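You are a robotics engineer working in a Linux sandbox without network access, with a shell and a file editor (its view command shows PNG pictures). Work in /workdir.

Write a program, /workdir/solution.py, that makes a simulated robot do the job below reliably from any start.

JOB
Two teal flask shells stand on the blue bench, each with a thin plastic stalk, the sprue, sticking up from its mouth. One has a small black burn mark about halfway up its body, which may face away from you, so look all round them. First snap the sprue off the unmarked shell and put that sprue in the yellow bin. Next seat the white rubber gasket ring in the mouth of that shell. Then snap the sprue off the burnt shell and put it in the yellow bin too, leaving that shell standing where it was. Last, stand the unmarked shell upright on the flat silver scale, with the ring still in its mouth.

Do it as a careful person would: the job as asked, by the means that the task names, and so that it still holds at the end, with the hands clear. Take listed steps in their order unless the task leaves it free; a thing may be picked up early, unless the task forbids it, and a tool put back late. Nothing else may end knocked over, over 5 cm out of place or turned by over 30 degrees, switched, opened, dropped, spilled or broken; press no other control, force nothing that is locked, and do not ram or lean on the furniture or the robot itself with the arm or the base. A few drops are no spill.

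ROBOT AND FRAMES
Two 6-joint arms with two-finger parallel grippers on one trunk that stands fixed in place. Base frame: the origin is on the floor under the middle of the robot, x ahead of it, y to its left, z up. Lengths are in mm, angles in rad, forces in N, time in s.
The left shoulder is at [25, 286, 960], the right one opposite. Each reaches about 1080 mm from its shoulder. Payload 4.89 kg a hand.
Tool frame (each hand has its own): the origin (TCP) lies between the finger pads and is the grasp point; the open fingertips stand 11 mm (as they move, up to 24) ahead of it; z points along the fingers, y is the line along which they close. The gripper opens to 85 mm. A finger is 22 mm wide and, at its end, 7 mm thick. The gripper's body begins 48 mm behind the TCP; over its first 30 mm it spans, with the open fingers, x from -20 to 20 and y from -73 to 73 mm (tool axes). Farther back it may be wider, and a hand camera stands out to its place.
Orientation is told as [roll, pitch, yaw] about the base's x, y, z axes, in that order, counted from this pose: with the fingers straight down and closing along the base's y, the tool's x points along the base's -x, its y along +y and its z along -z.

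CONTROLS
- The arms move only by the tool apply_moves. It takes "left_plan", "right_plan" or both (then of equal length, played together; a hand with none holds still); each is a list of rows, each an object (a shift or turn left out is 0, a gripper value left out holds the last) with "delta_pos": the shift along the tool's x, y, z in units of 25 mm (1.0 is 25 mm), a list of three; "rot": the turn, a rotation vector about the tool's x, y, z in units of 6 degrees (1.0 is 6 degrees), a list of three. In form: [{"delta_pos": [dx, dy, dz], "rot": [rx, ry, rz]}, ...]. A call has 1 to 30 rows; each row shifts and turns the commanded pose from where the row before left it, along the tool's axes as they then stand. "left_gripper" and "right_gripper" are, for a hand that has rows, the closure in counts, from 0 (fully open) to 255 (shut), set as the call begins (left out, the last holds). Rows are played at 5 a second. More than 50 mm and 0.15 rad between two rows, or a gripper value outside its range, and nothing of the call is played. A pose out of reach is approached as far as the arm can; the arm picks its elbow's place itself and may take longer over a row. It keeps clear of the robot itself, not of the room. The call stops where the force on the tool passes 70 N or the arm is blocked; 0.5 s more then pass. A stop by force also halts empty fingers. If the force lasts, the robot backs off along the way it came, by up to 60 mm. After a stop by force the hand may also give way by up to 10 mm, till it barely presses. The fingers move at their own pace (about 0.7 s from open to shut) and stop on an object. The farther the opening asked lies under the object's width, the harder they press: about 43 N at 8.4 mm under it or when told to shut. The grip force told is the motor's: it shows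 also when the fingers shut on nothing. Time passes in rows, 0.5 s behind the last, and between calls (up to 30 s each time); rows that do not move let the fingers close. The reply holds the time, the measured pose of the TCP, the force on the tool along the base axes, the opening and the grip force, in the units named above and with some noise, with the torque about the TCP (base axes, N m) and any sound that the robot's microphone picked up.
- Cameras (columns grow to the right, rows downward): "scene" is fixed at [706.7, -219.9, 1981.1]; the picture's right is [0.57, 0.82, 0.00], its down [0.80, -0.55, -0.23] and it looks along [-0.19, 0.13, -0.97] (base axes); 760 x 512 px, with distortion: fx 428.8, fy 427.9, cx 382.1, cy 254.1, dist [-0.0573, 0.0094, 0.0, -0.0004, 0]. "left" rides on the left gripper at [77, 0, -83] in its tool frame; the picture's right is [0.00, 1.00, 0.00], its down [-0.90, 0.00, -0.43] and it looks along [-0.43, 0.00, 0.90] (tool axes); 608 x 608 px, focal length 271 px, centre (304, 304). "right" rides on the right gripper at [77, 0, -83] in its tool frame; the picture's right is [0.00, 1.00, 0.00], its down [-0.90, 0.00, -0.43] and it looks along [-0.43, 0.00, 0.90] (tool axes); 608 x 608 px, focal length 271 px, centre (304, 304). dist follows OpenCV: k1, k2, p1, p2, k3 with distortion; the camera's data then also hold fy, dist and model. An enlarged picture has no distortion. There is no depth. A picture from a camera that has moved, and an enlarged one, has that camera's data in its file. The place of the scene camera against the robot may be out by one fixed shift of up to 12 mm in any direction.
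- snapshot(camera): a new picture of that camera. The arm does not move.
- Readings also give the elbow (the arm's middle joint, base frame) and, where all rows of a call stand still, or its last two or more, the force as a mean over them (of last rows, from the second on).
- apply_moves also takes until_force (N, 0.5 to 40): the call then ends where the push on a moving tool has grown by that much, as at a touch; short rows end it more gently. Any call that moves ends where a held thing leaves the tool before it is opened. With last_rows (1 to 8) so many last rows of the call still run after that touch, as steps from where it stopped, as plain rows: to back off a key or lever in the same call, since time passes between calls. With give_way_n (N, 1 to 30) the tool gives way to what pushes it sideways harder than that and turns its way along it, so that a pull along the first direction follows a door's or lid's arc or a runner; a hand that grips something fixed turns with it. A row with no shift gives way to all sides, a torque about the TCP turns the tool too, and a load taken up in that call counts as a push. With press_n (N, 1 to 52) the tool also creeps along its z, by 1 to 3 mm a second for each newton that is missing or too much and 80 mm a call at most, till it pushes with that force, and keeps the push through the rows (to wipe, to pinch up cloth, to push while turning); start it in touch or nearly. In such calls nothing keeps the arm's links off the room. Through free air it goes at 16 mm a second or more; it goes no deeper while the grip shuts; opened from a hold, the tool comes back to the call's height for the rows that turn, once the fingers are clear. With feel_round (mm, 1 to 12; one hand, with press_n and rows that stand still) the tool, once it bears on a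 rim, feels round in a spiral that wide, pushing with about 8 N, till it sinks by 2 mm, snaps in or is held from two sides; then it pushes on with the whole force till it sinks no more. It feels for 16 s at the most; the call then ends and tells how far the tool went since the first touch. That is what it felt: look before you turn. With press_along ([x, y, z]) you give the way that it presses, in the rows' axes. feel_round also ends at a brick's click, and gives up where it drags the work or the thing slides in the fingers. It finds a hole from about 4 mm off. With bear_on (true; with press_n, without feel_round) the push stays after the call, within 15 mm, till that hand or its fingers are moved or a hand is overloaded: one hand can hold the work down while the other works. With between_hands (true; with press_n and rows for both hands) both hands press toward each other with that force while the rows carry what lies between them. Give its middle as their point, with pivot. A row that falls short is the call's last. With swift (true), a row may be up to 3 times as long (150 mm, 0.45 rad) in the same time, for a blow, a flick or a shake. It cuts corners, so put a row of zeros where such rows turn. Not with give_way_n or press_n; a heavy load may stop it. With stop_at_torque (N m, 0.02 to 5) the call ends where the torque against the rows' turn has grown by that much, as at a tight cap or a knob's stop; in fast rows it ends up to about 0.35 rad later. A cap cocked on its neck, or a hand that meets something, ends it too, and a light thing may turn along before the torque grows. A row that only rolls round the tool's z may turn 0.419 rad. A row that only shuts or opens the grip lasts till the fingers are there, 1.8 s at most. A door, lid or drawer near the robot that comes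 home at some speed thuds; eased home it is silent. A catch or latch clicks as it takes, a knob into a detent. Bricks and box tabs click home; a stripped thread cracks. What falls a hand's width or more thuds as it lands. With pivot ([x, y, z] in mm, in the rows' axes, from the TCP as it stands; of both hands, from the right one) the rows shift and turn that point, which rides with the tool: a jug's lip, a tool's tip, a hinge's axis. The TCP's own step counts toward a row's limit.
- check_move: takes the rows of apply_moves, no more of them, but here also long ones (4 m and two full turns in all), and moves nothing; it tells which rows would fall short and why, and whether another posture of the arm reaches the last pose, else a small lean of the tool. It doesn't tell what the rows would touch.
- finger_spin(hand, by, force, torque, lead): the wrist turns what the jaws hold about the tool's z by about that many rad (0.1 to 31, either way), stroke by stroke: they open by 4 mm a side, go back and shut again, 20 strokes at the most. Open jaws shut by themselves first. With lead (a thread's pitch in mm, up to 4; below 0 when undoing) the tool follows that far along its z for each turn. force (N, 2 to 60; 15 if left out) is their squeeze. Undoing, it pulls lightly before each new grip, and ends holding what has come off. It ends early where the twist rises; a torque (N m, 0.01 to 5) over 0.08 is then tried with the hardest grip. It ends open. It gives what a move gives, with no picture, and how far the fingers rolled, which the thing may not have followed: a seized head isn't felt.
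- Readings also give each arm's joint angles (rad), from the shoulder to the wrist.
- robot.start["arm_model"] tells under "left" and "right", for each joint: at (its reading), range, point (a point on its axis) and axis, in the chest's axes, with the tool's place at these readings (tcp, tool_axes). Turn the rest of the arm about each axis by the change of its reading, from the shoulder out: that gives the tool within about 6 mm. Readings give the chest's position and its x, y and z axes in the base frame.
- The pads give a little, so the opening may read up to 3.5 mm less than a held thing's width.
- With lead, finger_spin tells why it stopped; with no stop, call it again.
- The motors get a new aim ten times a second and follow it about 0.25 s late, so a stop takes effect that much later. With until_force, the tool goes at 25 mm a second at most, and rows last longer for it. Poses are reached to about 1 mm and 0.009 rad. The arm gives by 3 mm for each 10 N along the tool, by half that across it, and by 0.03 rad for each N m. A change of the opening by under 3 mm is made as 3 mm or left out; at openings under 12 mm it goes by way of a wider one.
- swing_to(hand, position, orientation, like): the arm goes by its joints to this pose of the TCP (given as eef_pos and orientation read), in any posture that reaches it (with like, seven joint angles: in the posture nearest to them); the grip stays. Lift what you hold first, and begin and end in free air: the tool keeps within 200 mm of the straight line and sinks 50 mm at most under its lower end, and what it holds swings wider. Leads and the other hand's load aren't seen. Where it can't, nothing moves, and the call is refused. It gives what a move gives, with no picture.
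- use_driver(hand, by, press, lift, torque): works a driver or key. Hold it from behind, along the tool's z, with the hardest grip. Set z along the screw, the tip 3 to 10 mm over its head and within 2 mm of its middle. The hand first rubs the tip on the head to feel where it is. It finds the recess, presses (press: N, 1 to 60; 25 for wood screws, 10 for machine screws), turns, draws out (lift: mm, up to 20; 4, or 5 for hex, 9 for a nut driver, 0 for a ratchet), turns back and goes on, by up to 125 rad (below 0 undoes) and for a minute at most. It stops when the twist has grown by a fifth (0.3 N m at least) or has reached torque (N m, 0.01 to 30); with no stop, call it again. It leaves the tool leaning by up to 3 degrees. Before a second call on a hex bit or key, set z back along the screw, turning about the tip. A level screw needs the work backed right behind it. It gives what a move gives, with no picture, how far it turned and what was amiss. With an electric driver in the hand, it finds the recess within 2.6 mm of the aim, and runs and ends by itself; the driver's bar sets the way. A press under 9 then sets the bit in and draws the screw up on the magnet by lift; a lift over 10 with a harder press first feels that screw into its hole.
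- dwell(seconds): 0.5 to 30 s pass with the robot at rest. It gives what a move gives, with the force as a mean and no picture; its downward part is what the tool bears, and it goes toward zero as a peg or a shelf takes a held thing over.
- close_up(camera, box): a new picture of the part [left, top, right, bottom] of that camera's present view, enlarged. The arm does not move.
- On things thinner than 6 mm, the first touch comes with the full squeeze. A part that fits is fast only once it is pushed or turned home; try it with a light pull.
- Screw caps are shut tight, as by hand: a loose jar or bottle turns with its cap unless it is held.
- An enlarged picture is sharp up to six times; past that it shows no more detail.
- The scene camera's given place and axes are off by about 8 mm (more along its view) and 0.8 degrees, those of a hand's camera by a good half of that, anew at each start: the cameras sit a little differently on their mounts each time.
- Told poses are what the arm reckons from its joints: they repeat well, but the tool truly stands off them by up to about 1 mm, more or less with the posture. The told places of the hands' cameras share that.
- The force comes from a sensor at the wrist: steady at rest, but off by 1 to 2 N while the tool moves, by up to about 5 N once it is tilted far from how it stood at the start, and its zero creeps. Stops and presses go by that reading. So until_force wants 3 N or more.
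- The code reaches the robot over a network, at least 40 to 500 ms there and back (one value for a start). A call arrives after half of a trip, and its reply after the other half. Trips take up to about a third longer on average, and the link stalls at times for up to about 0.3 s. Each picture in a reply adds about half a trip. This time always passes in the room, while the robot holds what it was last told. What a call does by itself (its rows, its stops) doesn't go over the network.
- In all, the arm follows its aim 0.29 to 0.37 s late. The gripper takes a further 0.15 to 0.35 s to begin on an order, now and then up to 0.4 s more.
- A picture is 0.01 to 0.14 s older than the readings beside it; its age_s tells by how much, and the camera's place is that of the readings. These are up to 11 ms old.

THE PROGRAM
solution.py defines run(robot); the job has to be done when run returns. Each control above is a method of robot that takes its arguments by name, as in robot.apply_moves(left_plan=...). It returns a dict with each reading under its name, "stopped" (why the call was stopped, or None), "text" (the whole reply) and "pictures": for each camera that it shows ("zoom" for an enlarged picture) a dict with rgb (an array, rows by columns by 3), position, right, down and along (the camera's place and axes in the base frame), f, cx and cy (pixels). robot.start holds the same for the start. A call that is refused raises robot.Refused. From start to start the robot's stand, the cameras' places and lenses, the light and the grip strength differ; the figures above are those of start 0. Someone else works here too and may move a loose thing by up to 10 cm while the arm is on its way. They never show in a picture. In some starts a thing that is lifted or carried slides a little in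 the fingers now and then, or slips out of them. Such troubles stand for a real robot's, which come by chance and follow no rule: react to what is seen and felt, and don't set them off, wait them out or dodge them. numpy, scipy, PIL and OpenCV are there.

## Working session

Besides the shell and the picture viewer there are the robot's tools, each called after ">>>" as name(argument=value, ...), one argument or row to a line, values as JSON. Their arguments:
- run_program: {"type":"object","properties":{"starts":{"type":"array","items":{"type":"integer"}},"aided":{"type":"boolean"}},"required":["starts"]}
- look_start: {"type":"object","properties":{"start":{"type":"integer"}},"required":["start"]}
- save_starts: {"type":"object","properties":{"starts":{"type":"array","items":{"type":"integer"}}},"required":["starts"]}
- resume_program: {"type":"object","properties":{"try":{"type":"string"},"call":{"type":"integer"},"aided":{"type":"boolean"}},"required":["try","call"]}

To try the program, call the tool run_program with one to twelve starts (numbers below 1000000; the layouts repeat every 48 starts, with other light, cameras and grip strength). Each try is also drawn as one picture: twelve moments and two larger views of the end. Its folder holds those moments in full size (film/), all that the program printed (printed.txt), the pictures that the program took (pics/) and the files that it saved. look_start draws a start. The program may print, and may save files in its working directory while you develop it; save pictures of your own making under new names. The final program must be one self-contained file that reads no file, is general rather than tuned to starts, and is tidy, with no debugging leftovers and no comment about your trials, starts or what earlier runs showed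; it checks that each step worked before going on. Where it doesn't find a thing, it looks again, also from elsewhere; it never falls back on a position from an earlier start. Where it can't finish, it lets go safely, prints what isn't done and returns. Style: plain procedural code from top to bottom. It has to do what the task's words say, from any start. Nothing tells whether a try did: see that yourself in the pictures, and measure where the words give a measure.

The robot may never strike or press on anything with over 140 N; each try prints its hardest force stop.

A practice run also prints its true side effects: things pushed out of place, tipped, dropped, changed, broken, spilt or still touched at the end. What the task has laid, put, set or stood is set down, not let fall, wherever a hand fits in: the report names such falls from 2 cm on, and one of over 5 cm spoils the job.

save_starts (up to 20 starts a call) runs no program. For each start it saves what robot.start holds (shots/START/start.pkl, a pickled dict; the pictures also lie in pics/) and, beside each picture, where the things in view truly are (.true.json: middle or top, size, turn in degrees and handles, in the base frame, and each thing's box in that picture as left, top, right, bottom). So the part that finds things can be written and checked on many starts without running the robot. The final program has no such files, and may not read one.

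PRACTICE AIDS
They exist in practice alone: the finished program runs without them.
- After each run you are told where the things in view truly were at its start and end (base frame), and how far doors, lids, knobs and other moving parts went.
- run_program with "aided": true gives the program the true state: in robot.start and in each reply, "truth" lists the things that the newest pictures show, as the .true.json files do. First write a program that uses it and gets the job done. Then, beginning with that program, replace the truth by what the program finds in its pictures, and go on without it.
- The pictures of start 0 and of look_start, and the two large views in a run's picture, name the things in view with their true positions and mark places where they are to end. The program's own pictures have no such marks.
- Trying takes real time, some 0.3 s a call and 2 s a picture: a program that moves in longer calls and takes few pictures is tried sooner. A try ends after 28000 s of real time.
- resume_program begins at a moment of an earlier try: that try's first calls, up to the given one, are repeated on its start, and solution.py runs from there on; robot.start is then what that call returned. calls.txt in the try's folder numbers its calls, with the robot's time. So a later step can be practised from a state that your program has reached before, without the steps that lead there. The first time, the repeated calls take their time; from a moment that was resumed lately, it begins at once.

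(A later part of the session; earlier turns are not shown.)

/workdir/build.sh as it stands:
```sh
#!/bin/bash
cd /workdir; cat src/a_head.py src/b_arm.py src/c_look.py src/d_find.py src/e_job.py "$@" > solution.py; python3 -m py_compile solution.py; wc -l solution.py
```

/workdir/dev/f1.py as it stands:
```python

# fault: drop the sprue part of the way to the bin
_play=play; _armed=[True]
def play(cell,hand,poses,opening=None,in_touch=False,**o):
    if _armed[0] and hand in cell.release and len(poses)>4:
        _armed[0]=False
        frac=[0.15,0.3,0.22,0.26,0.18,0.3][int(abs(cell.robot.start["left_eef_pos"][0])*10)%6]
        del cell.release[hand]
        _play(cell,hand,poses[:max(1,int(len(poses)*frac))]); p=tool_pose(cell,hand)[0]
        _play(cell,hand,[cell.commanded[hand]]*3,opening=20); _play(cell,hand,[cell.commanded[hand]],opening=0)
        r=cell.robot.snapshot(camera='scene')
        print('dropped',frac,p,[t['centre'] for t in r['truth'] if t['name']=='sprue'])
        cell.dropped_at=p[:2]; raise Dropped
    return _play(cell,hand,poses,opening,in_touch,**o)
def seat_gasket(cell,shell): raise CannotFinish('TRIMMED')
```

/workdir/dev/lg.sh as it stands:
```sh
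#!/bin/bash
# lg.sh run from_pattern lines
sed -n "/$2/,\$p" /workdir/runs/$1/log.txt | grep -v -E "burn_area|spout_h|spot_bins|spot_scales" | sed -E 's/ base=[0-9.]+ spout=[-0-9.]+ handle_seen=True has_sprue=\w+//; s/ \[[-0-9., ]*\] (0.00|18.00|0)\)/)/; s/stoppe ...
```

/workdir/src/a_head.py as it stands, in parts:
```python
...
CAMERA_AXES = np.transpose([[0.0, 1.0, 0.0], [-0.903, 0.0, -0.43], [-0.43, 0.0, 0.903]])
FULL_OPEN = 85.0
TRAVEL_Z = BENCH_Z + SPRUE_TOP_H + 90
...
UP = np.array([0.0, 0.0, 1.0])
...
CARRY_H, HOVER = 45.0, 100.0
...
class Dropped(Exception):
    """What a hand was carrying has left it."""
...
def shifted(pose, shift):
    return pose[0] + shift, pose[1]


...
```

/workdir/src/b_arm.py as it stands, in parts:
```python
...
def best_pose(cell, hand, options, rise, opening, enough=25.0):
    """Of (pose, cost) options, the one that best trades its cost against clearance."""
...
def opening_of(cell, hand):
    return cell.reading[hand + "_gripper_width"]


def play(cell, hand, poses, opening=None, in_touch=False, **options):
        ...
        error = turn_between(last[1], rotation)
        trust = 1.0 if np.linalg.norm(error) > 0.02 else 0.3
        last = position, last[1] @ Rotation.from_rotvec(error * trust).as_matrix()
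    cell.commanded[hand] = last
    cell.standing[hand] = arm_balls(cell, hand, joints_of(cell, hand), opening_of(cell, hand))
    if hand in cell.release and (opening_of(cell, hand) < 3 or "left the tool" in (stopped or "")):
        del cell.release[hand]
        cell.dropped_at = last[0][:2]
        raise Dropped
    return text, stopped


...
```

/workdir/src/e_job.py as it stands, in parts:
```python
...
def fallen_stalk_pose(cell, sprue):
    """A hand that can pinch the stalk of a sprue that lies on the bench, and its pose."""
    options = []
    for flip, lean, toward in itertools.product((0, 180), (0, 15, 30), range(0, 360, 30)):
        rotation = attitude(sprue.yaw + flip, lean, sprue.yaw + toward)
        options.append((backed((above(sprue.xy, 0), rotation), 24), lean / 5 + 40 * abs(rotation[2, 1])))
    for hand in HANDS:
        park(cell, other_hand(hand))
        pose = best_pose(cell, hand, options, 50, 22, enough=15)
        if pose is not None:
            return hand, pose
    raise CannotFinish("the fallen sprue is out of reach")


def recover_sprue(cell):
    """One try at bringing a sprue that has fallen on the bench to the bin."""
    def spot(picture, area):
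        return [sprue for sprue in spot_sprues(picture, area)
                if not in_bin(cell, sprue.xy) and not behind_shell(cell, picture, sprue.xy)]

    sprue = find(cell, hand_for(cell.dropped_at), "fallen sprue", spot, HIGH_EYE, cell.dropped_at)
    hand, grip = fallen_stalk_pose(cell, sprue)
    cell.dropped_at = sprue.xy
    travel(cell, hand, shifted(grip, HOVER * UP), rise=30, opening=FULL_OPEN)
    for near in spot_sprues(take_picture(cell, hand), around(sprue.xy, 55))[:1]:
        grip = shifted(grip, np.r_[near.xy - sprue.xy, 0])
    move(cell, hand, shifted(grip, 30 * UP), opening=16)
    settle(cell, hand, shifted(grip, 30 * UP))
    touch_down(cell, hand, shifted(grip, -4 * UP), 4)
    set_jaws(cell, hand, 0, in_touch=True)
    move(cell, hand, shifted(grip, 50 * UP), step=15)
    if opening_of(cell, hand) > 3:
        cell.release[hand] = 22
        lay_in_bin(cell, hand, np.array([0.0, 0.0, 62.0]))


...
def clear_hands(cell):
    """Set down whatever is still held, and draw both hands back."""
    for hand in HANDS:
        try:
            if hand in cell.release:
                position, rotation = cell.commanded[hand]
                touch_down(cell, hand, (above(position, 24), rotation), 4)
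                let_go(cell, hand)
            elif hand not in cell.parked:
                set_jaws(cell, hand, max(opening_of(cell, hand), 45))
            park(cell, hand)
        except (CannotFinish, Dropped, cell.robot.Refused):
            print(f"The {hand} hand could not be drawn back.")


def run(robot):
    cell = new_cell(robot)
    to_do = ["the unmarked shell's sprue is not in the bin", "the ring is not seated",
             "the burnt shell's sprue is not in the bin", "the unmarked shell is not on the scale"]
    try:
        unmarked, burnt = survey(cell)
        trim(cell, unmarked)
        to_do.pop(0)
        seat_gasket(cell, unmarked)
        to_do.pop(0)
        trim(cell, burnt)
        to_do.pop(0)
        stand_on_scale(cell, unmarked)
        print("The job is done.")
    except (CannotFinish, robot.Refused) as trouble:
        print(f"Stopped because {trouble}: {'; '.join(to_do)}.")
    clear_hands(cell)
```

>>> run_program(
  starts=[43,46,49,50,51,52,53,54],
)

```text
start 43: the program ran to its end; ended at 425 s after 225 calls; force stops 0; side effects: none; picture: runs/052_start43/film.png
truly, at the start (base frame, mm): untrimmed flask shell middle [635.0, 126.0, 903.0], turned -90.0 degrees; sprue middle [635.0, 150.0, 1102.0], turned -90.0 degrees; sample bin middle [630.0, -100.0, 782.0], turned 0.0 degrees; gasket ring middle [700.0, 350.0, 723.0]; shell top [635.0, 150.0, 1067.0], turned -90.0 degrees; flask shell with a black burn mark middle [635.0, -374.0, 903.0], turned -90.0 degrees; sprue middle [635.0, -350.0, 1102.0], turned -90.0 degrees; bench scale middle [890.0, -240.0, 729.0], turned -90.0 degrees
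truly, at the end (base frame, mm): untrimmed flask shell middle [884.0, -259.0, 921.0], turned -105.0 degrees; sprue middle [599.0, -119.0, 727.0], turned 173.0 degrees; sample bin middle [630.0, -100.0, 782.0], turned 0.0 degrees; gasket ring middle [891.0, -236.0, 1089.0]; shell top [891.0, -236.0, 1085.0], turned -105.0 degrees; flask shell with a black burn mark middle [635.0, -374.0, 903.0], turned -90.0 degrees; sprue middle [604.0, -77.0, 727.0], turned 83.0 degrees; bench scale middle [890.0, -240.0, 729.0], turned -90.0 degrees
truly, parts that move: power switch of the foil press turns from 0 (shut) to 90 (open) degrees: 90 at the start, 90 to 90 on the way, 90 at the end; air valve of the foil press turns from 90 (shut) to 0 (open) degrees: 0 at the start, 0 to 0 on the way, 0 at the end; bench scale tare button slides from 0 (shut) to 2 (open) mm: -0 at the start, -0 to -0 on the way, -0 at the end; stamp button of the foil press slides from 0 (shut) to 6 (open) mm: -0 at the start, -0 to -0 on the way, -0 at the end; dwell switch of the foil press turns from 0 (shut) to 90 (open) degrees: 0 at the start, 0 to 0 on the way, 0 at the end; stop button of the foil press slides from 0 (shut) to 6 (open) mm: -0 at the start, -0 to -0 on the way, -0 at the end; heat switch of the foil press turns from 0 (shut) to 90 (open) degrees: 90 at the start, 90 to 90 on the way, 90 at the end
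The job is done.
t 424.8 {}

start 46: the program ran to its end; ended at 476 s after 262 calls; force stops 0; side effects: none; picture: runs/052_start46/film.png
truly, at the start (base frame, mm): untrimmed flask shell middle [635.0, 126.0, 903.0], turned -90.0 degrees; sprue middle [635.0, 150.0, 1102.0], turned -90.0 degrees; sample bin middle [630.0, -100.0, 782.0], turned 0.0 degrees; gasket ring middle [700.0, 350.0, 723.0]; shell top [635.0, 150.0, 1067.0], turned -90.0 degrees; flask shell with a black burn mark middle [635.0, -374.0, 903.0], turned -90.0 degrees; sprue middle [635.0, -350.0, 1102.0], turned -90.0 degrees; bench scale middle [890.0, -240.0, 729.0], turned -90.0 degrees
truly, at the end (base frame, mm): untrimmed flask shell middle [880.0, -263.0, 921.0], turned -110.0 degrees; sprue middle [603.0, -122.0, 727.0], turned -177.0 degrees; sample bin middle [630.0, -100.0, 782.0], turned 0.0 degrees; gasket ring middle [888.0, -240.0, 1089.0]; shell top [888.0, -240.0, 1085.0], turned -110.0 degrees; flask shell with a black burn mark middle [634.0, -374.0, 903.0], turned -91.0 degrees; sprue middle [607.0, -71.0, 727.0], turned 91.0 degrees; bench scale middle [890.0, -240.0, 729.0], turned -90.0 degrees
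truly, parts that move: power switch of the foil press turns from 0 (shut) to 90 (open) degrees: 90 at the start, 90 to 90 on the way, 90 at the end; air valve of the foil press turns from 90 (shut) to 0 (open) degrees: 0 at the start, 0 to 0 on the way, 0 at the end; bench scale tare button slides from 0 (shut) to 2 (open) mm: -0 at the start, -0 to -0 on the way, -0 at the end; stamp button of the foil press slides from 0 (shut) to 6 (open) mm: -0 at the start, -0 to -0 on the way, -0 at the end; dwell switch of the foil press turns from 0 (shut) to 90 (open) degrees: 0 at the start, 0 to 0 on the way, 0 at the end; stop button of the foil press slides from 0 (shut) to 6 (open) mm: -0 at the start, -0 to -0 on the way, -0 at the end; heat switch of the foil press turns from 0 (shut) to 90 (open) degrees: 90 at the start, 90 to 90 on the way, 90 at the end
c 190 ['stopped in row 5 (right hand): the held thing left the tool; the commanded pose is now the measured one']
c 208 ['stopped in row 7 (right hand): the held thing left the tool; the commanded pose is now the measured one']
The job is done.
t 476.0 {'carry_shell': 4, 'find': 19}

start 49: the program ran to its end; ended at 420 s after 223 calls; force stops 0; side effects: none; picture: runs/052_start49/film.png
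truly, at the start (base frame, mm): untrimmed flask shell middle [585.0, 176.0, 903.0], turned -90.0 degrees; sprue middle [585.0, 200.0, 1102.0], turned -90.0 degrees; sample bin middle [580.0, -50.0, 782.0], turned 0.0 degrees; gasket ring middle [650.0, 400.0, 723.0]; shell top [585.0, 200.0, 1067.0], turned -90.0 degrees; flask shell with a black burn mark middle [585.0, -324.0, 903.0], turned -90.0 degrees; sprue middle [585.0, -300.0, 1102.0], turned -90.0 degrees; bench scale middle [840.0, -190.0, 729.0], turned -90.0 degrees
truly, at the end (base frame, mm): untrimmed flask shell middle [842.0, -211.0, 921.0], turned -90.0 degrees; sprue middle [557.0, -69.0, 727.0], turned -172.0 degrees; sample bin middle [580.0, -50.0, 782.0], turned 0.0 degrees; gasket ring middle [842.0, -187.0, 1089.0]; shell top [842.0, -187.0, 1085.0], turned -90.0 degrees; flask shell with a black burn mark middle [585.0, -324.0, 903.0], turned -90.0 degrees; sprue middle [557.0, -41.0, 734.0], turned 106.0 degrees; bench scale middle [840.0, -190.0, 729.0], turned -90.0 degrees
truly, parts that move: power switch of the foil press turns from 0 (shut) to 90 (open) degrees: 90 at the start, 90 to 90 on the way, 90 at the end; air valve of the foil press turns from 90 (shut) to 0 (open) degrees: 0 at the start, 0 to 0 on the way, 0 at the end; stamp button of the foil press slides from 0 (shut) to 6 (open) mm: -0 at the start, -0 to -0 on the way, -0 at the end; dwell switch of the foil press turns from 0 (shut) to 90 (open) degrees: 0 at the start, 0 to 0 on the way, 0 at the end; stop button of the foil press slides from 0 (shut) to 6 (open) mm: -0 at the start, -0 to -0 on the way, -0 at the end; bench scale tare button slides from 0 (shut) to 2 (open) mm: -0 at the start, -0 to -0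 on the way, -0 at the end; heat switch of the foil press turns from 0 (shut) to 90 (open) degrees: 90 at the start, 90 to 90 on the way, 90 at the end
The job is done.
t 420.4 {}

start 50: the program ran to its end; ended at 421 s after 229 calls; force stops 0; side effects: none; picture: runs/052_start50/film.png
truly, at the start (base frame, mm): untrimmed flask shell middle [635.0, 176.0, 903.0], turned -90.0 degrees; sprue middle [635.0, 200.0, 1102.0], turned -90.0 degrees; sample bin middle [630.0, -50.0, 782.0], turned 0.0 degrees; gasket ring middle [700.0, 400.0, 723.0]; shell top [635.0, 200.0, 1067.0], turned -90.0 degrees; flask shell with a black burn mark middle [635.0, -324.0, 903.0], turned -90.0 degrees; sprue middle [635.0, -300.0, 1102.0], turned -90.0 degrees; bench scale middle [890.0, -190.0, 729.0], turned -90.0 degrees
truly, at the end (base frame, mm): untrimmed flask shell middle [886.0, -211.0, 921.0], turned -94.0 degrees; sprue middle [608.0, -70.0, 727.0], turned -172.0 degrees; sample bin middle [630.0, -50.0, 782.0], turned 0.0 degrees; gasket ring middle [888.0, -187.0, 1089.0]; shell top [888.0, -187.0, 1085.0], turned -94.0 degrees; flask shell with a black burn mark middle [635.0, -324.0, 903.0], turned -90.0 degrees; sprue middle [618.0, -49.0, 732.0], turned 130.0 degrees; bench scale middle [890.0, -190.0, 729.0], turned -90.0 degrees
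truly, parts that move: power switch of the foil press turns from 0 (shut) to 90 (open) degrees: 90 at the start, 90 to 90 on the way, 90 at the end; air valve of the foil press turns from 90 (shut) to 0 (open) degrees: 0 at the start, 0 to 0 on the way, 0 at the end; bench scale tare button slides from 0 (shut) to 2 (open) mm: -0 at the start, -0 to -0 on the way, -0 at the end; stamp button of the foil press slides from 0 (shut) to 6 (open) mm: -0 at the start, -0 to -0 on the way, -0 at the end; dwell switch of the foil press turns from 0 (shut) to 90 (open) degrees: 0 at the start, 0 to 0 on the way, 0 at the end; stop button of the foil press slides from 0 (shut) to 6 (open) mm: -0 at the start, -0 to -0 on the way, -0 at the end; heat switch of the foil press turns from 0 (shut) to 90 (open) degrees: 90 at the start, 90 to 90 on the way, 90 at the end; heated die of the foil press slides from 0 (shut) to 56 (open) mm: -0 at the start, -0 to -0 on the way, -0 at the end
The job is done.
t 421.4 {}

start 51: the program ran to its end; ended at 410 s after 222 calls; force stops 0; side effects: none; picture: runs/052_start51/film.png
truly, at the start (base frame, mm): untrimmed flask shell middle [635.0, 226.0, 903.0], turned -90.0 degrees; sprue middle [635.0, 250.0, 1102.0], turned -90.0 degrees; sample bin middle [630.0, 0.0, 782.0], turned 0.0 degrees; gasket ring middle [700.0, 450.0, 723.0]; shell top [635.0, 250.0, 1067.0], turned -90.0 degrees; flask shell with a black burn mark middle [635.0, -274.0, 903.0], turned -90.0 degrees; sprue middle [635.0, -250.0, 1102.0], turned -90.0 degrees; bench scale middle [890.0, -140.0, 729.0], turned -90.0 degrees
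truly, at the end (base frame, mm): untrimmed flask shell middle [884.0, -162.0, 921.0], turned -105.0 degrees; sprue middle [596.0, -17.0, 727.0], turned 176.0 degrees; sample bin middle [630.0, 0.0, 782.0], turned 0.0 degrees; gasket ring middle [891.0, -139.0, 1089.0]; shell top [891.0, -139.0, 1085.0], turned -105.0 degrees; flask shell with a black burn mark middle [634.0, -274.0, 903.0], turned -90.0 degrees; sprue middle [612.0, 7.0, 732.0], turned 110.0 degrees; bench scale middle [890.0, -140.0, 729.0], turned -90.0 degrees
truly, parts that move: power switch of the foil press turns from 0 (shut) to 90 (open) degrees: 90 at the start, 90 to 90 on the way, 90 at the end; air valve of the foil press turns from 90 (shut) to 0 (open) degrees: 0 at the start, 0 to 0 on the way, 0 at the end; bench scale tare button slides from 0 (shut) to 2 (open) mm: -0 at the start, -0 to -0 on the way, -0 at the end; stamp button of the foil press slides from 0 (shut) to 6 (open) mm: -0 at the start, -0 to -0 on the way, -0 at the end; dwell switch of the foil press turns from 0 (shut) to 90 (open) degrees: 0 at the start, 0 to 0 on the way, 0 at the end; stop button of the foil press slides from 0 (shut) to 6 (open) mm: -0 at the start, -0 to -0 on the way, -0 at the end; heat switch of the foil press turns from 0 (shut) to 90 (open) degrees: 90 at the start, 90 to 90 on the way, 90 at the end
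The job is done.
t 410.3 {}

start 52: the program ran to its end; ended at 433 s after 213 calls; force stops 0; side effects: none; picture: runs/052_start52/film.png
truly, at the start (base frame, mm): untrimmed flask shell middle [635.0, 126.0, 903.0], turned -90.0 degrees; sprue middle [635.0, 150.0, 1102.0], turned -90.0 degrees; sample bin middle [630.0, -100.0, 782.0], turned 0.0 degrees; gasket ring middle [700.0, 350.0, 723.0]; shell top [635.0, 150.0, 1067.0], turned -90.0 degrees; flask shell with a black burn mark middle [635.0, -374.0, 903.0], turned -90.0 degrees; sprue middle [635.0, -350.0, 1102.0], turned -90.0 degrees; bench scale middle [890.0, -240.0, 729.0], turned -90.0 degrees
truly, at the end (base frame, mm): untrimmed flask shell middle [884.0, -262.0, 921.0], turned -105.0 degrees; sprue middle [600.0, -121.0, 727.0], turned 174.0 degrees; sample bin middle [630.0, -100.0, 782.0], turned 0.0 degrees; gasket ring middle [890.0, -239.0, 1089.0]; shell top [890.0, -239.0, 1085.0], turned -105.0 degrees; flask shell with a black burn mark middle [635.0, -375.0, 903.0], turned -89.0 degrees; sprue middle [601.0, -76.0, 727.0], turned 89.0 degrees; bench scale middle [890.0, -240.0, 729.0], turned -90.0 degrees
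truly, parts that move: power switch of the foil press turns from 0 (shut) to 90 (open) degrees: 90 at the start, 90 to 90 on the way, 90 at the end; air valve of the foil press turns from 90 (shut) to 0 (open) degrees: 0 at the start, 0 to 0 on the way, 0 at the end; bench scale tare button slides from 0 (shut) to 2 (open) mm: -0 at the start, -0 to -0 on the way, -0 at the end; stamp button of the foil press slides from 0 (shut) to 6 (open) mm: -0 at the start, -0 to -0 on the way, -0 at the end; dwell switch of the foil press turns from 0 (shut) to 90 (open) degrees: 0 at the start, 0 to 0 on the way, 0 at the end; stop button of the foil press slides from 0 (shut) to 6 (open) mm: -0 at the start, -0 to -0 on the way, -0 at the end; heat switch of the foil press turns from 0 (shut) to 90 (open) degrees: 90 at the start, 90 to 90 on the way, 90 at the end
The job is done.
t 433.1 {}

start 53: the program ran to its end; ended at 402 s after 213 calls; force stops 0; side effects: none; picture: runs/052_start53/film.png
truly, at the start (base frame, mm): untrimmed flask shell middle [585.0, 126.0, 903.0], turned -90.0 degrees; sprue middle [585.0, 150.0, 1102.0], turned -90.0 degrees; sample bin middle [580.0, -100.0, 782.0], turned 0.0 degrees; gasket ring middle [650.0, 350.0, 723.0]; shell top [585.0, 150.0, 1067.0], turned -90.0 degrees; flask shell with a black burn mark middle [585.0, -374.0, 903.0], turned -90.0 degrees; sprue middle [585.0, -350.0, 1102.0], turned -90.0 degrees; bench scale middle [840.0, -240.0, 729.0], turned -90.0 degrees
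truly, at the end (base frame, mm): untrimmed flask shell middle [838.0, -263.0, 921.0], turned -91.0 degrees; sprue middle [548.0, -118.0, 727.0], turned 172.0 degrees; sample bin middle [580.0, -100.0, 782.0], turned 0.0 degrees; gasket ring middle [839.0, -239.0, 1089.0]; shell top [839.0, -239.0, 1085.0], turned -91.0 degrees; flask shell with a black burn mark middle [585.0, -374.0, 903.0], turned -90.0 degrees; sprue middle [550.0, -69.0, 727.0], turned 97.0 degrees; bench scale middle [840.0, -240.0, 729.0], turned -90.0 degrees
truly, parts that move: power switch of the foil press turns from 0 (shut) to 90 (open) degrees: 90 at the start, 90 to 90 on the way, 90 at the end; air valve of the foil press turns from 90 (shut) to 0 (open) degrees: 0 at the start, 0 to 0 on the way, 0 at the end; bench scale tare button slides from 0 (shut) to 2 (open) mm: -0 at the start, -0 to -0 on the way, -0 at the end; stamp button of the foil press slides from 0 (shut) to 6 (open) mm: -0 at the start, -0 to -0 on the way, -0 at the end; dwell switch of the foil press turns from 0 (shut) to 90 (open) degrees: 0 at the start, 0 to 0 on the way, 0 at the end; stop button of the foil press slides from 0 (shut) to 6 (open) mm: -0 at the start, -0 to -0 on the way, -0 at the end; heat switch of the foil press turns from 0 (shut) to 90 (open) degrees: 90 at the start, 90 to 90 on the way, 90 at the end
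The job is done.
t 402.0 {}

start 54: the program ran to its end; ended at 422 s after 216 calls; force stops 0; side effects: none; picture: runs/052_start54/film.png
truly, at the start (base frame, mm): untrimmed flask shell middle [585.0, 176.0, 903.0], turned -90.0 degrees; sprue middle [585.0, 200.0, 1102.0], turned -90.0 degrees; sample bin middle [580.0, -50.0, 782.0], turned 0.0 degrees; gasket ring middle [650.0, 400.0, 723.0]; shell top [585.0, 200.0, 1067.0], turned -90.0 degrees; flask shell with a black burn mark middle [585.0, -324.0, 903.0], turned -90.0 degrees; sprue middle [585.0, -300.0, 1102.0], turned -90.0 degrees; bench scale middle [840.0, -190.0, 729.0], turned -90.0 degrees
truly, at the end (base frame, mm): untrimmed flask shell middle [837.0, -216.0, 921.0], turned -90.0 degrees; sprue middle [554.0, -70.0, 727.0], turned 179.0 degrees; sample bin middle [580.0, -50.0, 782.0], turned 0.0 degrees; gasket ring middle [837.0, -191.0, 1089.0]; shell top [837.0, -192.0, 1085.0], turned -90.0 degrees; flask shell with a black burn mark middle [586.0, -325.0, 903.0], turned -89.0 degrees; sprue middle [554.0, -41.0, 734.0], turned 109.0 degrees; bench scale middle [840.0, -190.0, 729.0], turned -90.0 degrees
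truly, parts that move: power switch of the foil press turns from 0 (shut) to 90 (open) degrees: 90 at the start, 90 to 90 on the way, 90 at the end; air valve of the foil press turns from 90 (shut) to 0 (open) degrees: 0 at the start, 0 to 0 on the way, 0 at the end; stamp button of the foil press slides from 0 (shut) to 6 (open) mm: -0 at the start, -0 to -0 on the way, -0 at the end; dwell switch of the foil press turns from 0 (shut) to 90 (open) degrees: 0 at the start, 0 to 0 on the way, 0 at the end; stop button of the foil press slides from 0 (shut) to 6 (open) mm: -0 at the start, -0 to -0 on the way, -0 at the end; bench scale tare button slides from 0 (shut) to 2 (open) mm: -0 at the start, -0 to -0 on the way, -0 at the end; heat switch of the foil press turns from 0 (shut) to 90 (open) degrees: 90 at the start, 90 to 90 on the way, 90 at the end
The job is done.
t 421.7 {}
```

```bash
cd /workdir && dev/lg.sh 052_start46 "plan_carry" 50 150 | grep -v -E "gasket_fit|find\(|plan_carry"; grep -c "out of reach" runs/052*/log.txt | grep -v ":0"; grep -h "is_seated" runs/052*/log.txt | awk '{print $NF}' | sort | uniq -c
```

```text
 351.6 c183 stays_put(right {xy=[634.3, 150.5]}) -> True
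 360.8 c189 take_collar(right ([634.3, 150.5, 1073.0],M)) -> True
 360.8 c190 !! ['stopped in row 5 (right hand): the held thing left the tool; the commanded pose is now the measured one']
 366.1 c192 carry_shell(right {xy=[652.0, 145.7]} [888.3, -) -> None
 370.6 c198 measure_mouth(right) -> {xy=[635.1, 177.5] radius=26.13 dark=0.26}
 370.6 c198 is_seated({xy=[635.1, 177.5] radius=26.13 dark=0.26}) -> True
 376.1 c201 stays_put(right {xy=[635.1, 177.5]}) -> True
 385.1 c207 take_collar(right ([635.1, 177.5, 1073.0],M)) -> True
 385.1 c208 !! ['stopped in row 7 (right hand): the held thing left the tool; the commanded pose is now the measured one']
 390.3 c210 carry_shell(right {xy=[670.4, 161.2]} [888.3, -) -> None
 395.4 c216 measure_mouth(right) -> {xy=[644.5, 173.7] radius=26.15 dark=0.26}
 395.4 c216 is_seated({xy=[644.5, 173.7] radius=26.15 dark=0.26}) -> True
 400.8 c219 stays_put(right {xy=[644.5, 173.7]}) -> True
 409.8 c225 take_collar(right ([644.5, 173.7, 1073.0],M)) -> True
 417.9 c228 !! ['stopped in row 11 (right hand): the force on the tool change']
 422.9 c230 touch_down(right ([888.3, -239.1, 1081.0],M) 4) -> True at [888.1, -238.7, 1095.8]
 427.2 c233 carry_shell(right {xy=[888.2, -238.8]} [888.3, ) -> None
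 431.5 c237 measure_mouth(right) -> {xy=[889.6, -229.4] radius=25.73 dark=0.47}
 431.5 c237 is_seated({xy=[889.6, -229.4] radius=25.73 dark=0.47}) -> True
 435.9 c240 stays_put(right {xy=[889.6, -229.4]}) -> True
 446.8 c247 take_collar(right ([889.6, -229.4, 1091.0],M)) -> True
 454.0 c251 !! ['stopped in row 12 (right hand): the force on the tool change']
 459.3 c253 touch_down(right ([888.3, -239.1, 1081.0],M) 4) -> True at [888.6, -238.6, 1091.1]
 463.5 c256 carry_shell(right {xy=[888.6, -238.6]} [888.3,) -> None
 468.0 c260 measure_mouth(right) -> {xy=[887.6, -238.6] radius=25.69 dark=0.46}
 468.0 c260 is_seated({xy=[887.6, -238.6] radius=25.69 dark=0.46}) -> True
      5 False
     30 True
```

View /workdir/runs/052_start46/film.png

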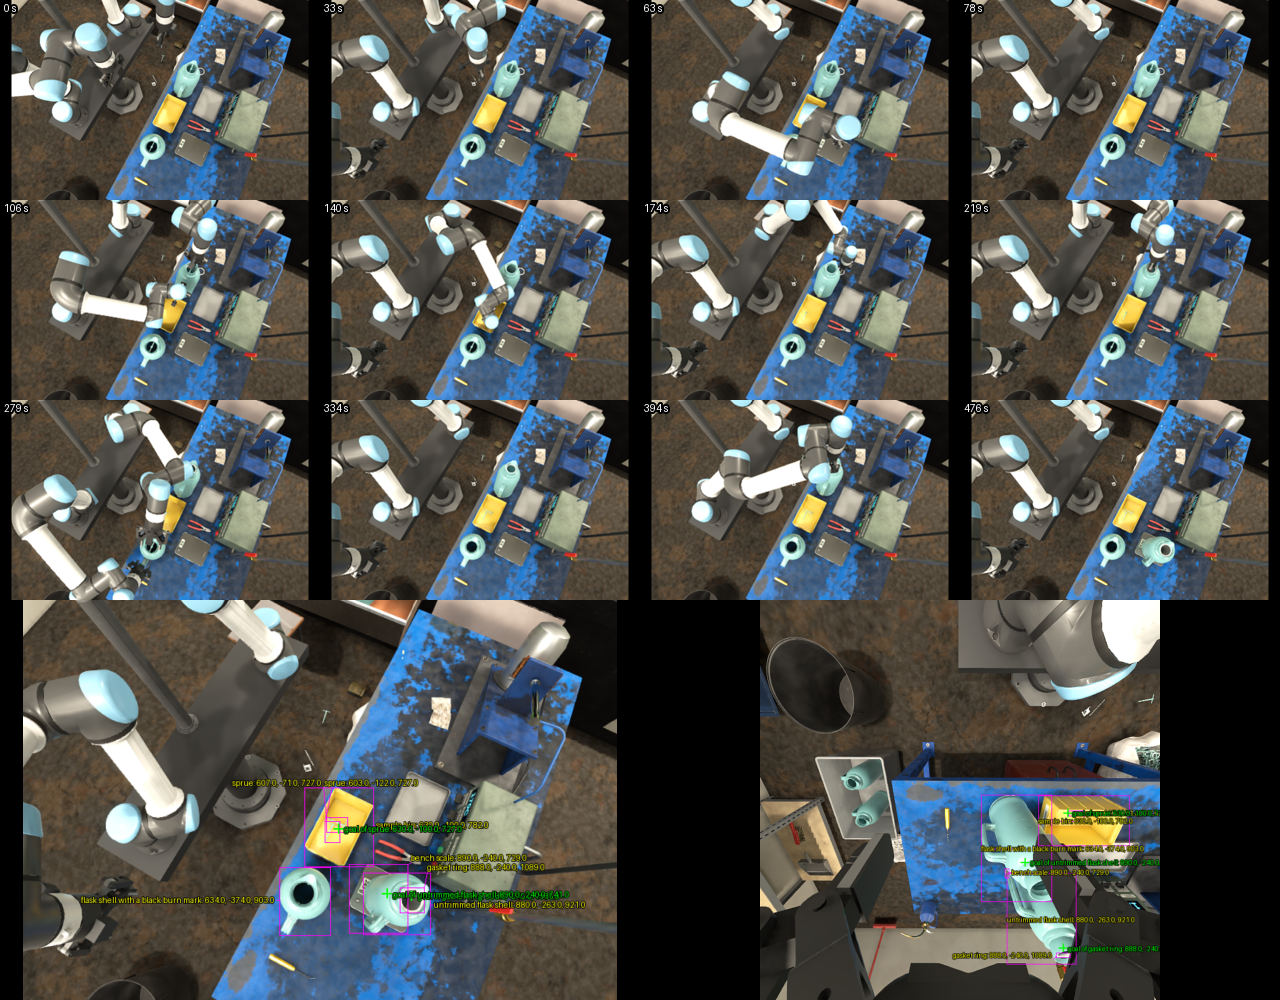

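```bash
cd /workdir && ./build.sh dev/f1.py dev/trace.py
```

```text
1390 solution.py
```

>>> run_program(
  starts=[20,21,23,25],
  aided=true,
)

```text
start 20: the program ran to its end; ended at 211 s after 107 calls; force stops 0; side effects: none; picture: runs/053_start20/film.png
truly, at the start (base frame, mm): untrimmed flask shell middle [585.0, 126.0, 903.0], turned -90.0 degrees; sprue middle [585.0, 150.0, 1102.0], turned -90.0 degrees; sample bin middle [580.0, -100.0, 782.0], turned 0.0 degrees; gasket ring middle [650.0, 350.0, 723.0]; shell top [585.0, 150.0, 1067.0], turned -90.0 degrees; flask shell with a black burn mark middle [585.0, -374.0, 903.0], turned -90.0 degrees; sprue middle [585.0, -350.0, 1102.0], turned -90.0 degrees; bench scale middle [840.0, -240.0, 729.0], turned -90.0 degrees
truly, at the end (base frame, mm): untrimmed flask shell middle [585.0, 126.0, 903.0], turned -90.0 degrees; sprue middle [562.0, -74.0, 727.0], turned 84.0 degrees; sample bin middle [582.0, -96.0, 782.0], turned -1.0 degrees; gasket ring middle [650.0, 350.0, 723.0]; shell top [585.0, 150.0, 1067.0], turned -90.0 degrees; flask shell with a black burn mark middle [585.0, -374.0, 903.0], turned -90.0 degrees; sprue middle [585.0, -350.0, 1102.0], turned -90.0 degrees; bench scale middle [840.0, -240.0, 729.0], turned -90.0 degrees
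truly, parts that move: power switch of the foil press turns from 0 (shut) to 90 (open) degrees: 90 at the start, 90 to 90 on the way, 90 at the end; air valve of the foil press turns from 90 (shut) to 0 (open) degrees: 0 at the start, 0 to 0 on the way, 0 at the end; bench scale tare button slides from 0 (shut) to 2 (open) mm: -0 at the start, -0 to -0 on the way, -0 at the end; stamp button of the foil press slides from 0 (shut) to 6 (open) mm: -0 at the start, -0 to -0 on the way, -0 at the end; dwell switch of the foil press turns from 0 (shut) to 90 (open) degrees: 0 at the start, 0 to 0 on the way, 0 at the end; stop button of the foil press slides from 0 (shut) to 6 (open) mm: -0 at the start, -0 to -0 on the way, -0 at the end; heat switch of the foil press turns from 0 (shut) to 90 (open) degrees: 90 at the start, 90 to 90 on the way, 90 at the end; left red cupboard door turns from 0 (shut) to 105 (open) degrees: 0 at the start, 0 to 0 on the way, 0 at the end
c 67 ['heard: thud, thud']
dropped 0.3 [ 600.7   25.7 1244.2] [[499.0, 49.0, 723.0], [585.0, -350.0, 1102.0]]
Stopped because TRIMMED: the ring is not seated; the burnt shell's sprue is not in the bin; the unmarked shell is not on the scale.
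t 210.6 {'snap_sprue': 1, 'recover_sprue': 1, 'pick_up_ring': 0, 'take_ring': 0, 'press_ring': 0, 'carry_shell': 0, 'find_bin': 3, 'find': 9}

start 21: the program ran to its end; ended at 249 s after 106 calls; force stops 0; side effects: shell/sprue on the floor; picture: runs/053_start21/film.png
truly, at the start (base frame, mm): untrimmed flask shell middle [585.0, 176.0, 903.0], turned -90.0 degrees; sprue middle [585.0, 200.0, 1102.0], turned -90.0 degrees; sample bin middle [580.0, -50.0, 782.0], turned 0.0 degrees; gasket ring middle [650.0, 400.0, 723.0]; shell top [585.0, 200.0, 1067.0], turned -90.0 degrees; flask shell with a black burn mark middle [585.0, -324.0, 903.0], turned -90.0 degrees; sprue middle [585.0, -300.0, 1102.0], turned -90.0 degrees; bench scale middle [840.0, -190.0, 729.0], turned -90.0 degrees
truly, at the end (base frame, mm): untrimmed flask shell middle [585.0, 176.0, 903.0], turned -90.0 degrees; sprue middle [289.0, 20.0, 3.0], turned -95.0 degrees; sample bin middle [580.0, -50.0, 782.0], turned 0.0 degrees; gasket ring middle [650.0, 400.0, 723.0]; shell top [585.0, 200.0, 1067.0], turned -90.0 degrees; flask shell with a black burn mark middle [585.0, -324.0, 903.0], turned -90.0 degrees; sprue middle [585.0, -300.0, 1102.0], turned -90.0 degrees; bench scale middle [840.0, -190.0, 729.0], turned -90.0 degrees
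truly, parts that move: power switch of the foil press turns from 0 (shut) to 90 (open) degrees: 90 at the start, 90 to 90 on the way, 90 at the end; air valve of the foil press turns from 90 (shut) to 0 (open) degrees: 0 at the start, 0 to 0 on the way, 0 at the end; stamp button of the foil press slides from 0 (shut) to 6 (open) mm: -0 at the start, -0 to -0 on the way, -0 at the end; dwell switch of the foil press turns from 0 (shut) to 90 (open) degrees: 0 at the start, 0 to 0 on the way, 0 at the end; stop button of the foil press slides from 0 (shut) to 6 (open) mm: -0 at the start, -0 to -0 on the way, -0 at the end; bench scale tare button slides from 0 (shut) to 2 (open) mm: -0 at the start, -0 to -0 on the way, -0 at the end; heat switch of the foil press turns from 0 (shut) to 90 (open) degrees: 90 at the start, 90 to 90 on the way, 90 at the end; heated die of the foil press slides from 0 (shut) to 56 (open) mm: -0 at the start, -0 to -0 on the way, -0 at the end
c 72 ['heard: thud, thud']
c 73 ['heard: thud']
dropped 0.22 [ 594.   117.6 1236.7] [[289.0, 20.0, 3.0], [585.0, -300.0, 1102.0]]
Stopped because the fallen sprue was not found: the unmarked shell's sprue is not in the bin; the ring is not seated; the burnt shell's sprue is not in the bin; the unmarked shell is not on the scale.
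t 249.2 {'snap_sprue': 1, 'recover_sprue': 1, 'pick_up_ring': 0, 'take_ring': 0, 'press_ring': 0, 'carry_shell': 0, 'find_bin': 2, 'find': 8}

start 23: the program ran to its end; ended at 167 s after 80 calls; force stops 0; side effects: none; picture: runs/053_start23/film.png
truly, at the start (base frame, mm): untrimmed flask shell middle [635.0, 226.0, 903.0], turned -90.0 degrees; sprue middle [635.0, 250.0, 1102.0], turned -90.0 degrees; sample bin middle [630.0, 0.0, 782.0], turned 0.0 degrees; gasket ring middle [700.0, 450.0, 723.0]; shell top [635.0, 250.0, 1067.0], turned -90.0 degrees; flask shell with a black burn mark middle [635.0, -274.0, 903.0], turned -90.0 degrees; sprue middle [635.0, -250.0, 1102.0], turned -90.0 degrees; bench scale middle [890.0, -140.0, 729.0], turned -90.0 degrees
truly, at the end (base frame, mm): untrimmed flask shell middle [634.0, 226.0, 903.0], turned -90.0 degrees; sprue middle [728.0, 148.0, 723.0], turned -168.0 degrees; sample bin middle [630.0, 0.0, 782.0], turned 0.0 degrees; gasket ring middle [700.0, 450.0, 723.0]; shell top [634.0, 250.0, 1067.0], turned -90.0 degrees; flask shell with a black burn mark middle [635.0, -274.0, 903.0], turned -90.0 degrees; sprue middle [635.0, -250.0, 1102.0], turned -90.0 degrees; bench scale middle [890.0, -140.0, 729.0], turned -90.0 degrees
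truly, parts that move: power switch of the foil press turns from 0 (shut) to 90 (open) degrees: 90 at the start, 90 to 90 on the way, 90 at the end; air valve of the foil press turns from 90 (shut) to 0 (open) degrees: 0 at the start, 0 to 0 on the way, 0 at the end; bench scale tare button slides from 0 (shut) to 2 (open) mm: -0 at the start, -0 to -0 on the way, -0 at the end; stamp button of the foil press slides from 0 (shut) to 6 (open) mm: -0 at the start, -0 to -0 on the way, -0 at the end; dwell switch of the foil press turns from 0 (shut) to 90 (open) degrees: 0 at the start, 0 to 0 on the way, 0 at the end; stop button of the foil press slides from 0 (shut) to 6 (open) mm: -0 at the start, -0 to -0 on the way, -0 at the end; heat switch of the foil press turns from 0 (shut) to 90 (open) degrees: 90 at the start, 90 to 90 on the way, 90 at the end
c 67 ['heard: thud, thud']
dropped 0.26 [ 644.5  154.7 1234.8] [[728.0, 148.0, 723.0], [635.0, -250.0, 1102.0]]
Stopped because the fallen sprue is out of reach: the unmarked shell's sprue is not in the bin; the ring is not seated; the burnt shell's sprue is not in the bin; the unmarked shell is not on the scale.
t 166.4 {'snap_sprue': 1, 'recover_sprue': 1, 'pick_up_ring': 0, 'take_ring': 0, 'press_ring': 0, 'carry_shell': 0, 'find_bin': 2, 'find': 8}

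start 25: the program ran to its end; ended at 215 s after 107 calls; force stops 0; side effects: none; picture: runs/053_start25/film.png
truly, at the start (base frame, mm): untrimmed flask shell middle [585.0, 126.0, 903.0], turned -90.0 degrees; sprue middle [585.0, 150.0, 1102.0], turned -90.0 degrees; sample bin middle [580.0, -100.0, 782.0], turned 0.0 degrees; gasket ring middle [650.0, 350.0, 723.0]; shell top [585.0, 150.0, 1067.0], turned -90.0 degrees; flask shell with a black burn mark middle [585.0, -374.0, 903.0], turned -90.0 degrees; sprue middle [585.0, -350.0, 1102.0], turned -90.0 degrees; bench scale middle [840.0, -240.0, 729.0], turned -90.0 degrees
truly, at the end (base frame, mm): untrimmed flask shell middle [573.0, 122.0, 903.0], turned -89.0 degrees; sprue middle [563.0, -73.0, 727.0], turned 88.0 degrees; sample bin middle [580.0, -100.0, 782.0], turned 0.0 degrees; gasket ring middle [650.0, 350.0, 723.0]; shell top [572.0, 146.0, 1067.0], turned -89.0 degrees; flask shell with a black burn mark middle [585.0, -374.0, 903.0], turned -90.0 degrees; sprue middle [585.0, -350.0, 1102.0], turned -90.0 degrees; bench scale middle [840.0, -240.0, 729.0], turned -90.0 degrees
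truly, parts that move: power switch of the foil press turns from 0 (shut) to 90 (open) degrees: 90 at the start, 90 to 90 on the way, 90 at the end; air valve of the foil press turns from 90 (shut) to 0 (open) degrees: 0 at the start, 0 to 0 on the way, 0 at the end; bench scale tare button slides from 0 (shut) to 2 (open) mm: -0 at the start, -0 to -0 on the way, -0 at the end; stamp button of the foil press slides from 0 (shut) to 6 (open) mm: -0 at the start, -0 to -0 on the way, -0 at the end; dwell switch of the foil press turns from 0 (shut) to 90 (open) degrees: 0 at the start, 0 to 0 on the way, 0 at the end; stop button of the foil press slides from 0 (shut) to 6 (open) mm: -0 at the start, -0 to -0 on the way, -0 at the end; heat switch of the foil press turns from 0 (shut) to 90 (open) degrees: 90 at the start, 90 to 90 on the way, 90 at the end
c 69 ['heard: thud, thud']
dropped 0.22 [ 597.9   64.8 1241.4] [[690.0, 167.0, 723.0], [585.0, -350.0, 1102.0]]
Stopped because TRIMMED: the ring is not seated; the burnt shell's sprue is not in the bin; the unmarked shell is not on the scale.
t 215.1 {'snap_sprue': 1, 'recover_sprue': 1, 'pick_up_ring': 0, 'take_ring': 0, 'press_ring': 0, 'carry_shell': 0, 'find_bin': 3, 'find': 9}
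```

```bash
cd /workdir && dev/lg.sh 053_start25 "thud" 30 170;  dev/lg.sh 053_start20 "thud" 12 170
```

```text
 135.2 c69 !! ['heard: thud, thud']
 138.3 c71 lay_in_bin RAISED Dropped()
 139.9 c73 find(left bin 555.00 [579.5, -98.7]) -> {xy=[578.6, -99.1] yaw=89.01 misfit=2.52}
 139.9 c73 find_bin(left) -> None
 139.9 c74 new_litter([] M) -> 64
 142.6 c76 find(left shell 555.00 [583.4, 148.4] 347.00) -> {xy=[583.0, 148.0] yaw=0 score=0.53}
 142.6 c77 measure_mouth(left) -> {xy=[583.3, 149.0] radius=27.02 dark=0.27}
 142.6 c77 across_bore({xy=[583.3, 149.0] radius=27.02 dark=0.27}) -> None
 144.6 c79 spot_sprues(pic ([597.9, 64.8],(335.25,335.25))) -> ()
 151.0 c81 spot_sprues(pic ((750.00,0.00),(330.00,720.00))) -> ({xy=[708.0, 162.0] yaw=270 score=0.85},{xy=[544.5, -373.5] yaw=90 score=0.71},{xy=[918.0, 34.5] yaw=270 sc
 160.5 c83 spot_sprues(pic ([708.0, 162.0],(335.25,335.25))) -> ({xy=[687.8, 168.8] yaw=270 score=0.97})
 160.5 c83 find(left fallen sprue 555.00 [597.9, 64.8]) -> {xy=[687.8, 168.8] yaw=270 score=0.97}
 163.8 c85    truth untrimmed flask shell [573.0, 122.0, 903.0] -89.0 0
 170.0 c86 spot_sprues(pic ([687.8, 168.8],(55,55))) -> ({xy=[689.8, 166.2] yaw=270 score=0.96})
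 173.6 c89 !! ['touch 10
 178.6 c91 touch_down(left ([695.8, 176.6, 736.8],M) 4) -> True at [696.8, 177.1, 748.5]
 181.5 c93 bin_pose(left [0.0, 0.0, 62.0]) -> ([580.4, -89.2, 781.5],M)
 202.2 c100 touch_down(left ([580.4, -89.2, 771.5],M) 3) -> False at [581.0, -89.0, 773.3]
 205.5 c102 lay_in_bin(left [0.0, 0.0, 62.0]) -> None
 205.5 c102 recover_sprue() -> None
 208.1 c104 find(left bin 555.00 [578.6, -99.1]) -> {xy=[580.1, -98.3] yaw=90.00 misfit=1.00}
 208.1 c104 find_bin(left) -> None
 208.1 c105 new_litter([] M) -> 1320
 208.1 c105 trim({xy=[583.3, 149.0]}) -> None
 138.4 c67 !! ['heard: thud, thud']
 141.7 c69 lay_in_bin RAISED Dropped()
 143.4 c71 find(left bin 555.00 [581.2, -101.3]) -> {xy=[581.2, -100.5] yaw=90.00 misfit=3.50}
 143.4 c71 find_bin(left) -> None
 143.4 c72 new_litter([] []) -> 0
 146.3 c74 find(left shell 555.00 [585.0, 149.2] 347.00) -> {xy=[584.6, 150.8] yaw=0 score=0.60}
 146.3 c75 measure_mouth(left) -> {xy=[584.5, 149.5] radius=26.99 dark=0.27}
 146.3 c75 across_bore({xy=[584.5, 149.5] radius=26.99 dark=0.27}) -> None
 148.6 c77 spot_sprues(pic ([600.7, 25.7],(335.25,335.25))) -> ({xy=[499.4, 47.4] yaw=186 score=0.91})
 152.7 c79 spot_sprues(pic ([499.4, 47.4],(335.25,335.25))) -> ({xy=[500.2, 46.7] yaw=186 score=0.91})
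 152.7 c79 find(left fallen sprue 555.00 [600.7, 25.7]) -> {xy=[500.2, 46.7] yaw=186 score=0.91}
 161.0 c82    truth sample bin [580.0, -98.0, 786.0] 0.0 2
```

```bash
cd /workdir && python3 - <<'E'
def rep(s,a,b):
    assert s.count(a)==1,(a,s.count(a)); return s.replace(a,b)
s=open('src/e_job.py').read()
s=rep(s,'best_pose(cell, hand, options, 50, 22, enough=15)','best_pose(cell, hand, options, HOVER, HALF_OPEN, enough=15)')
s=rep(s,'shifted(grip, HOVER * UP), rise=30, opening=FULL_OPEN)','shifted(grip, HOVER * UP), opening=HALF_OPEN)')
s=rep(s,'max(opening_of(cell, hand), 45))','max(opening_of(cell, hand), HALF_OPEN))')
s=rep(s,'except (CannotFinish, robot.Refused) as trouble','except (CannotFinish, Dropped, robot.Refused) as trouble')
open('src/e_job.py','w').write(s)
s=open('src/a_head.py').read()
s=rep(s,'FULL_OPEN = 85.0','FULL_OPEN, HALF_OPEN = 85.0, 45.0')
open('src/a_head.py','w').write(s)
s=open('src/b_arm.py').read()
s=rep(s,'raise Dropped\n','raise Dropped("a thing slipped out of the hand")\n')
open('src/b_arm.py','w').write(s)
E
./build.sh; python3 -m pyflakes solution.py 2>&1 | head; awk 'length>115{print FILENAME": "FNR": "length}' solution.py; python3 - <<'E'
import re
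s=open('/workdir/solution.py').read()
names=set(re.findall(r'\b[A-Z][A-Z_]{1,}\b',s))|set(re.findall(r'^def (\w+)',s,re.M))
print([n for n in names if len(re.findall(r'\b'+n+r'\b',s))<2])
E
./build.sh dev/trace.py
```

```text
1323 solution.py
python3.13: No module named pyflakes
solution.py: 608: 117
solution.py: 1228: 116
['STILL_ROW']
1375 solution.py
```

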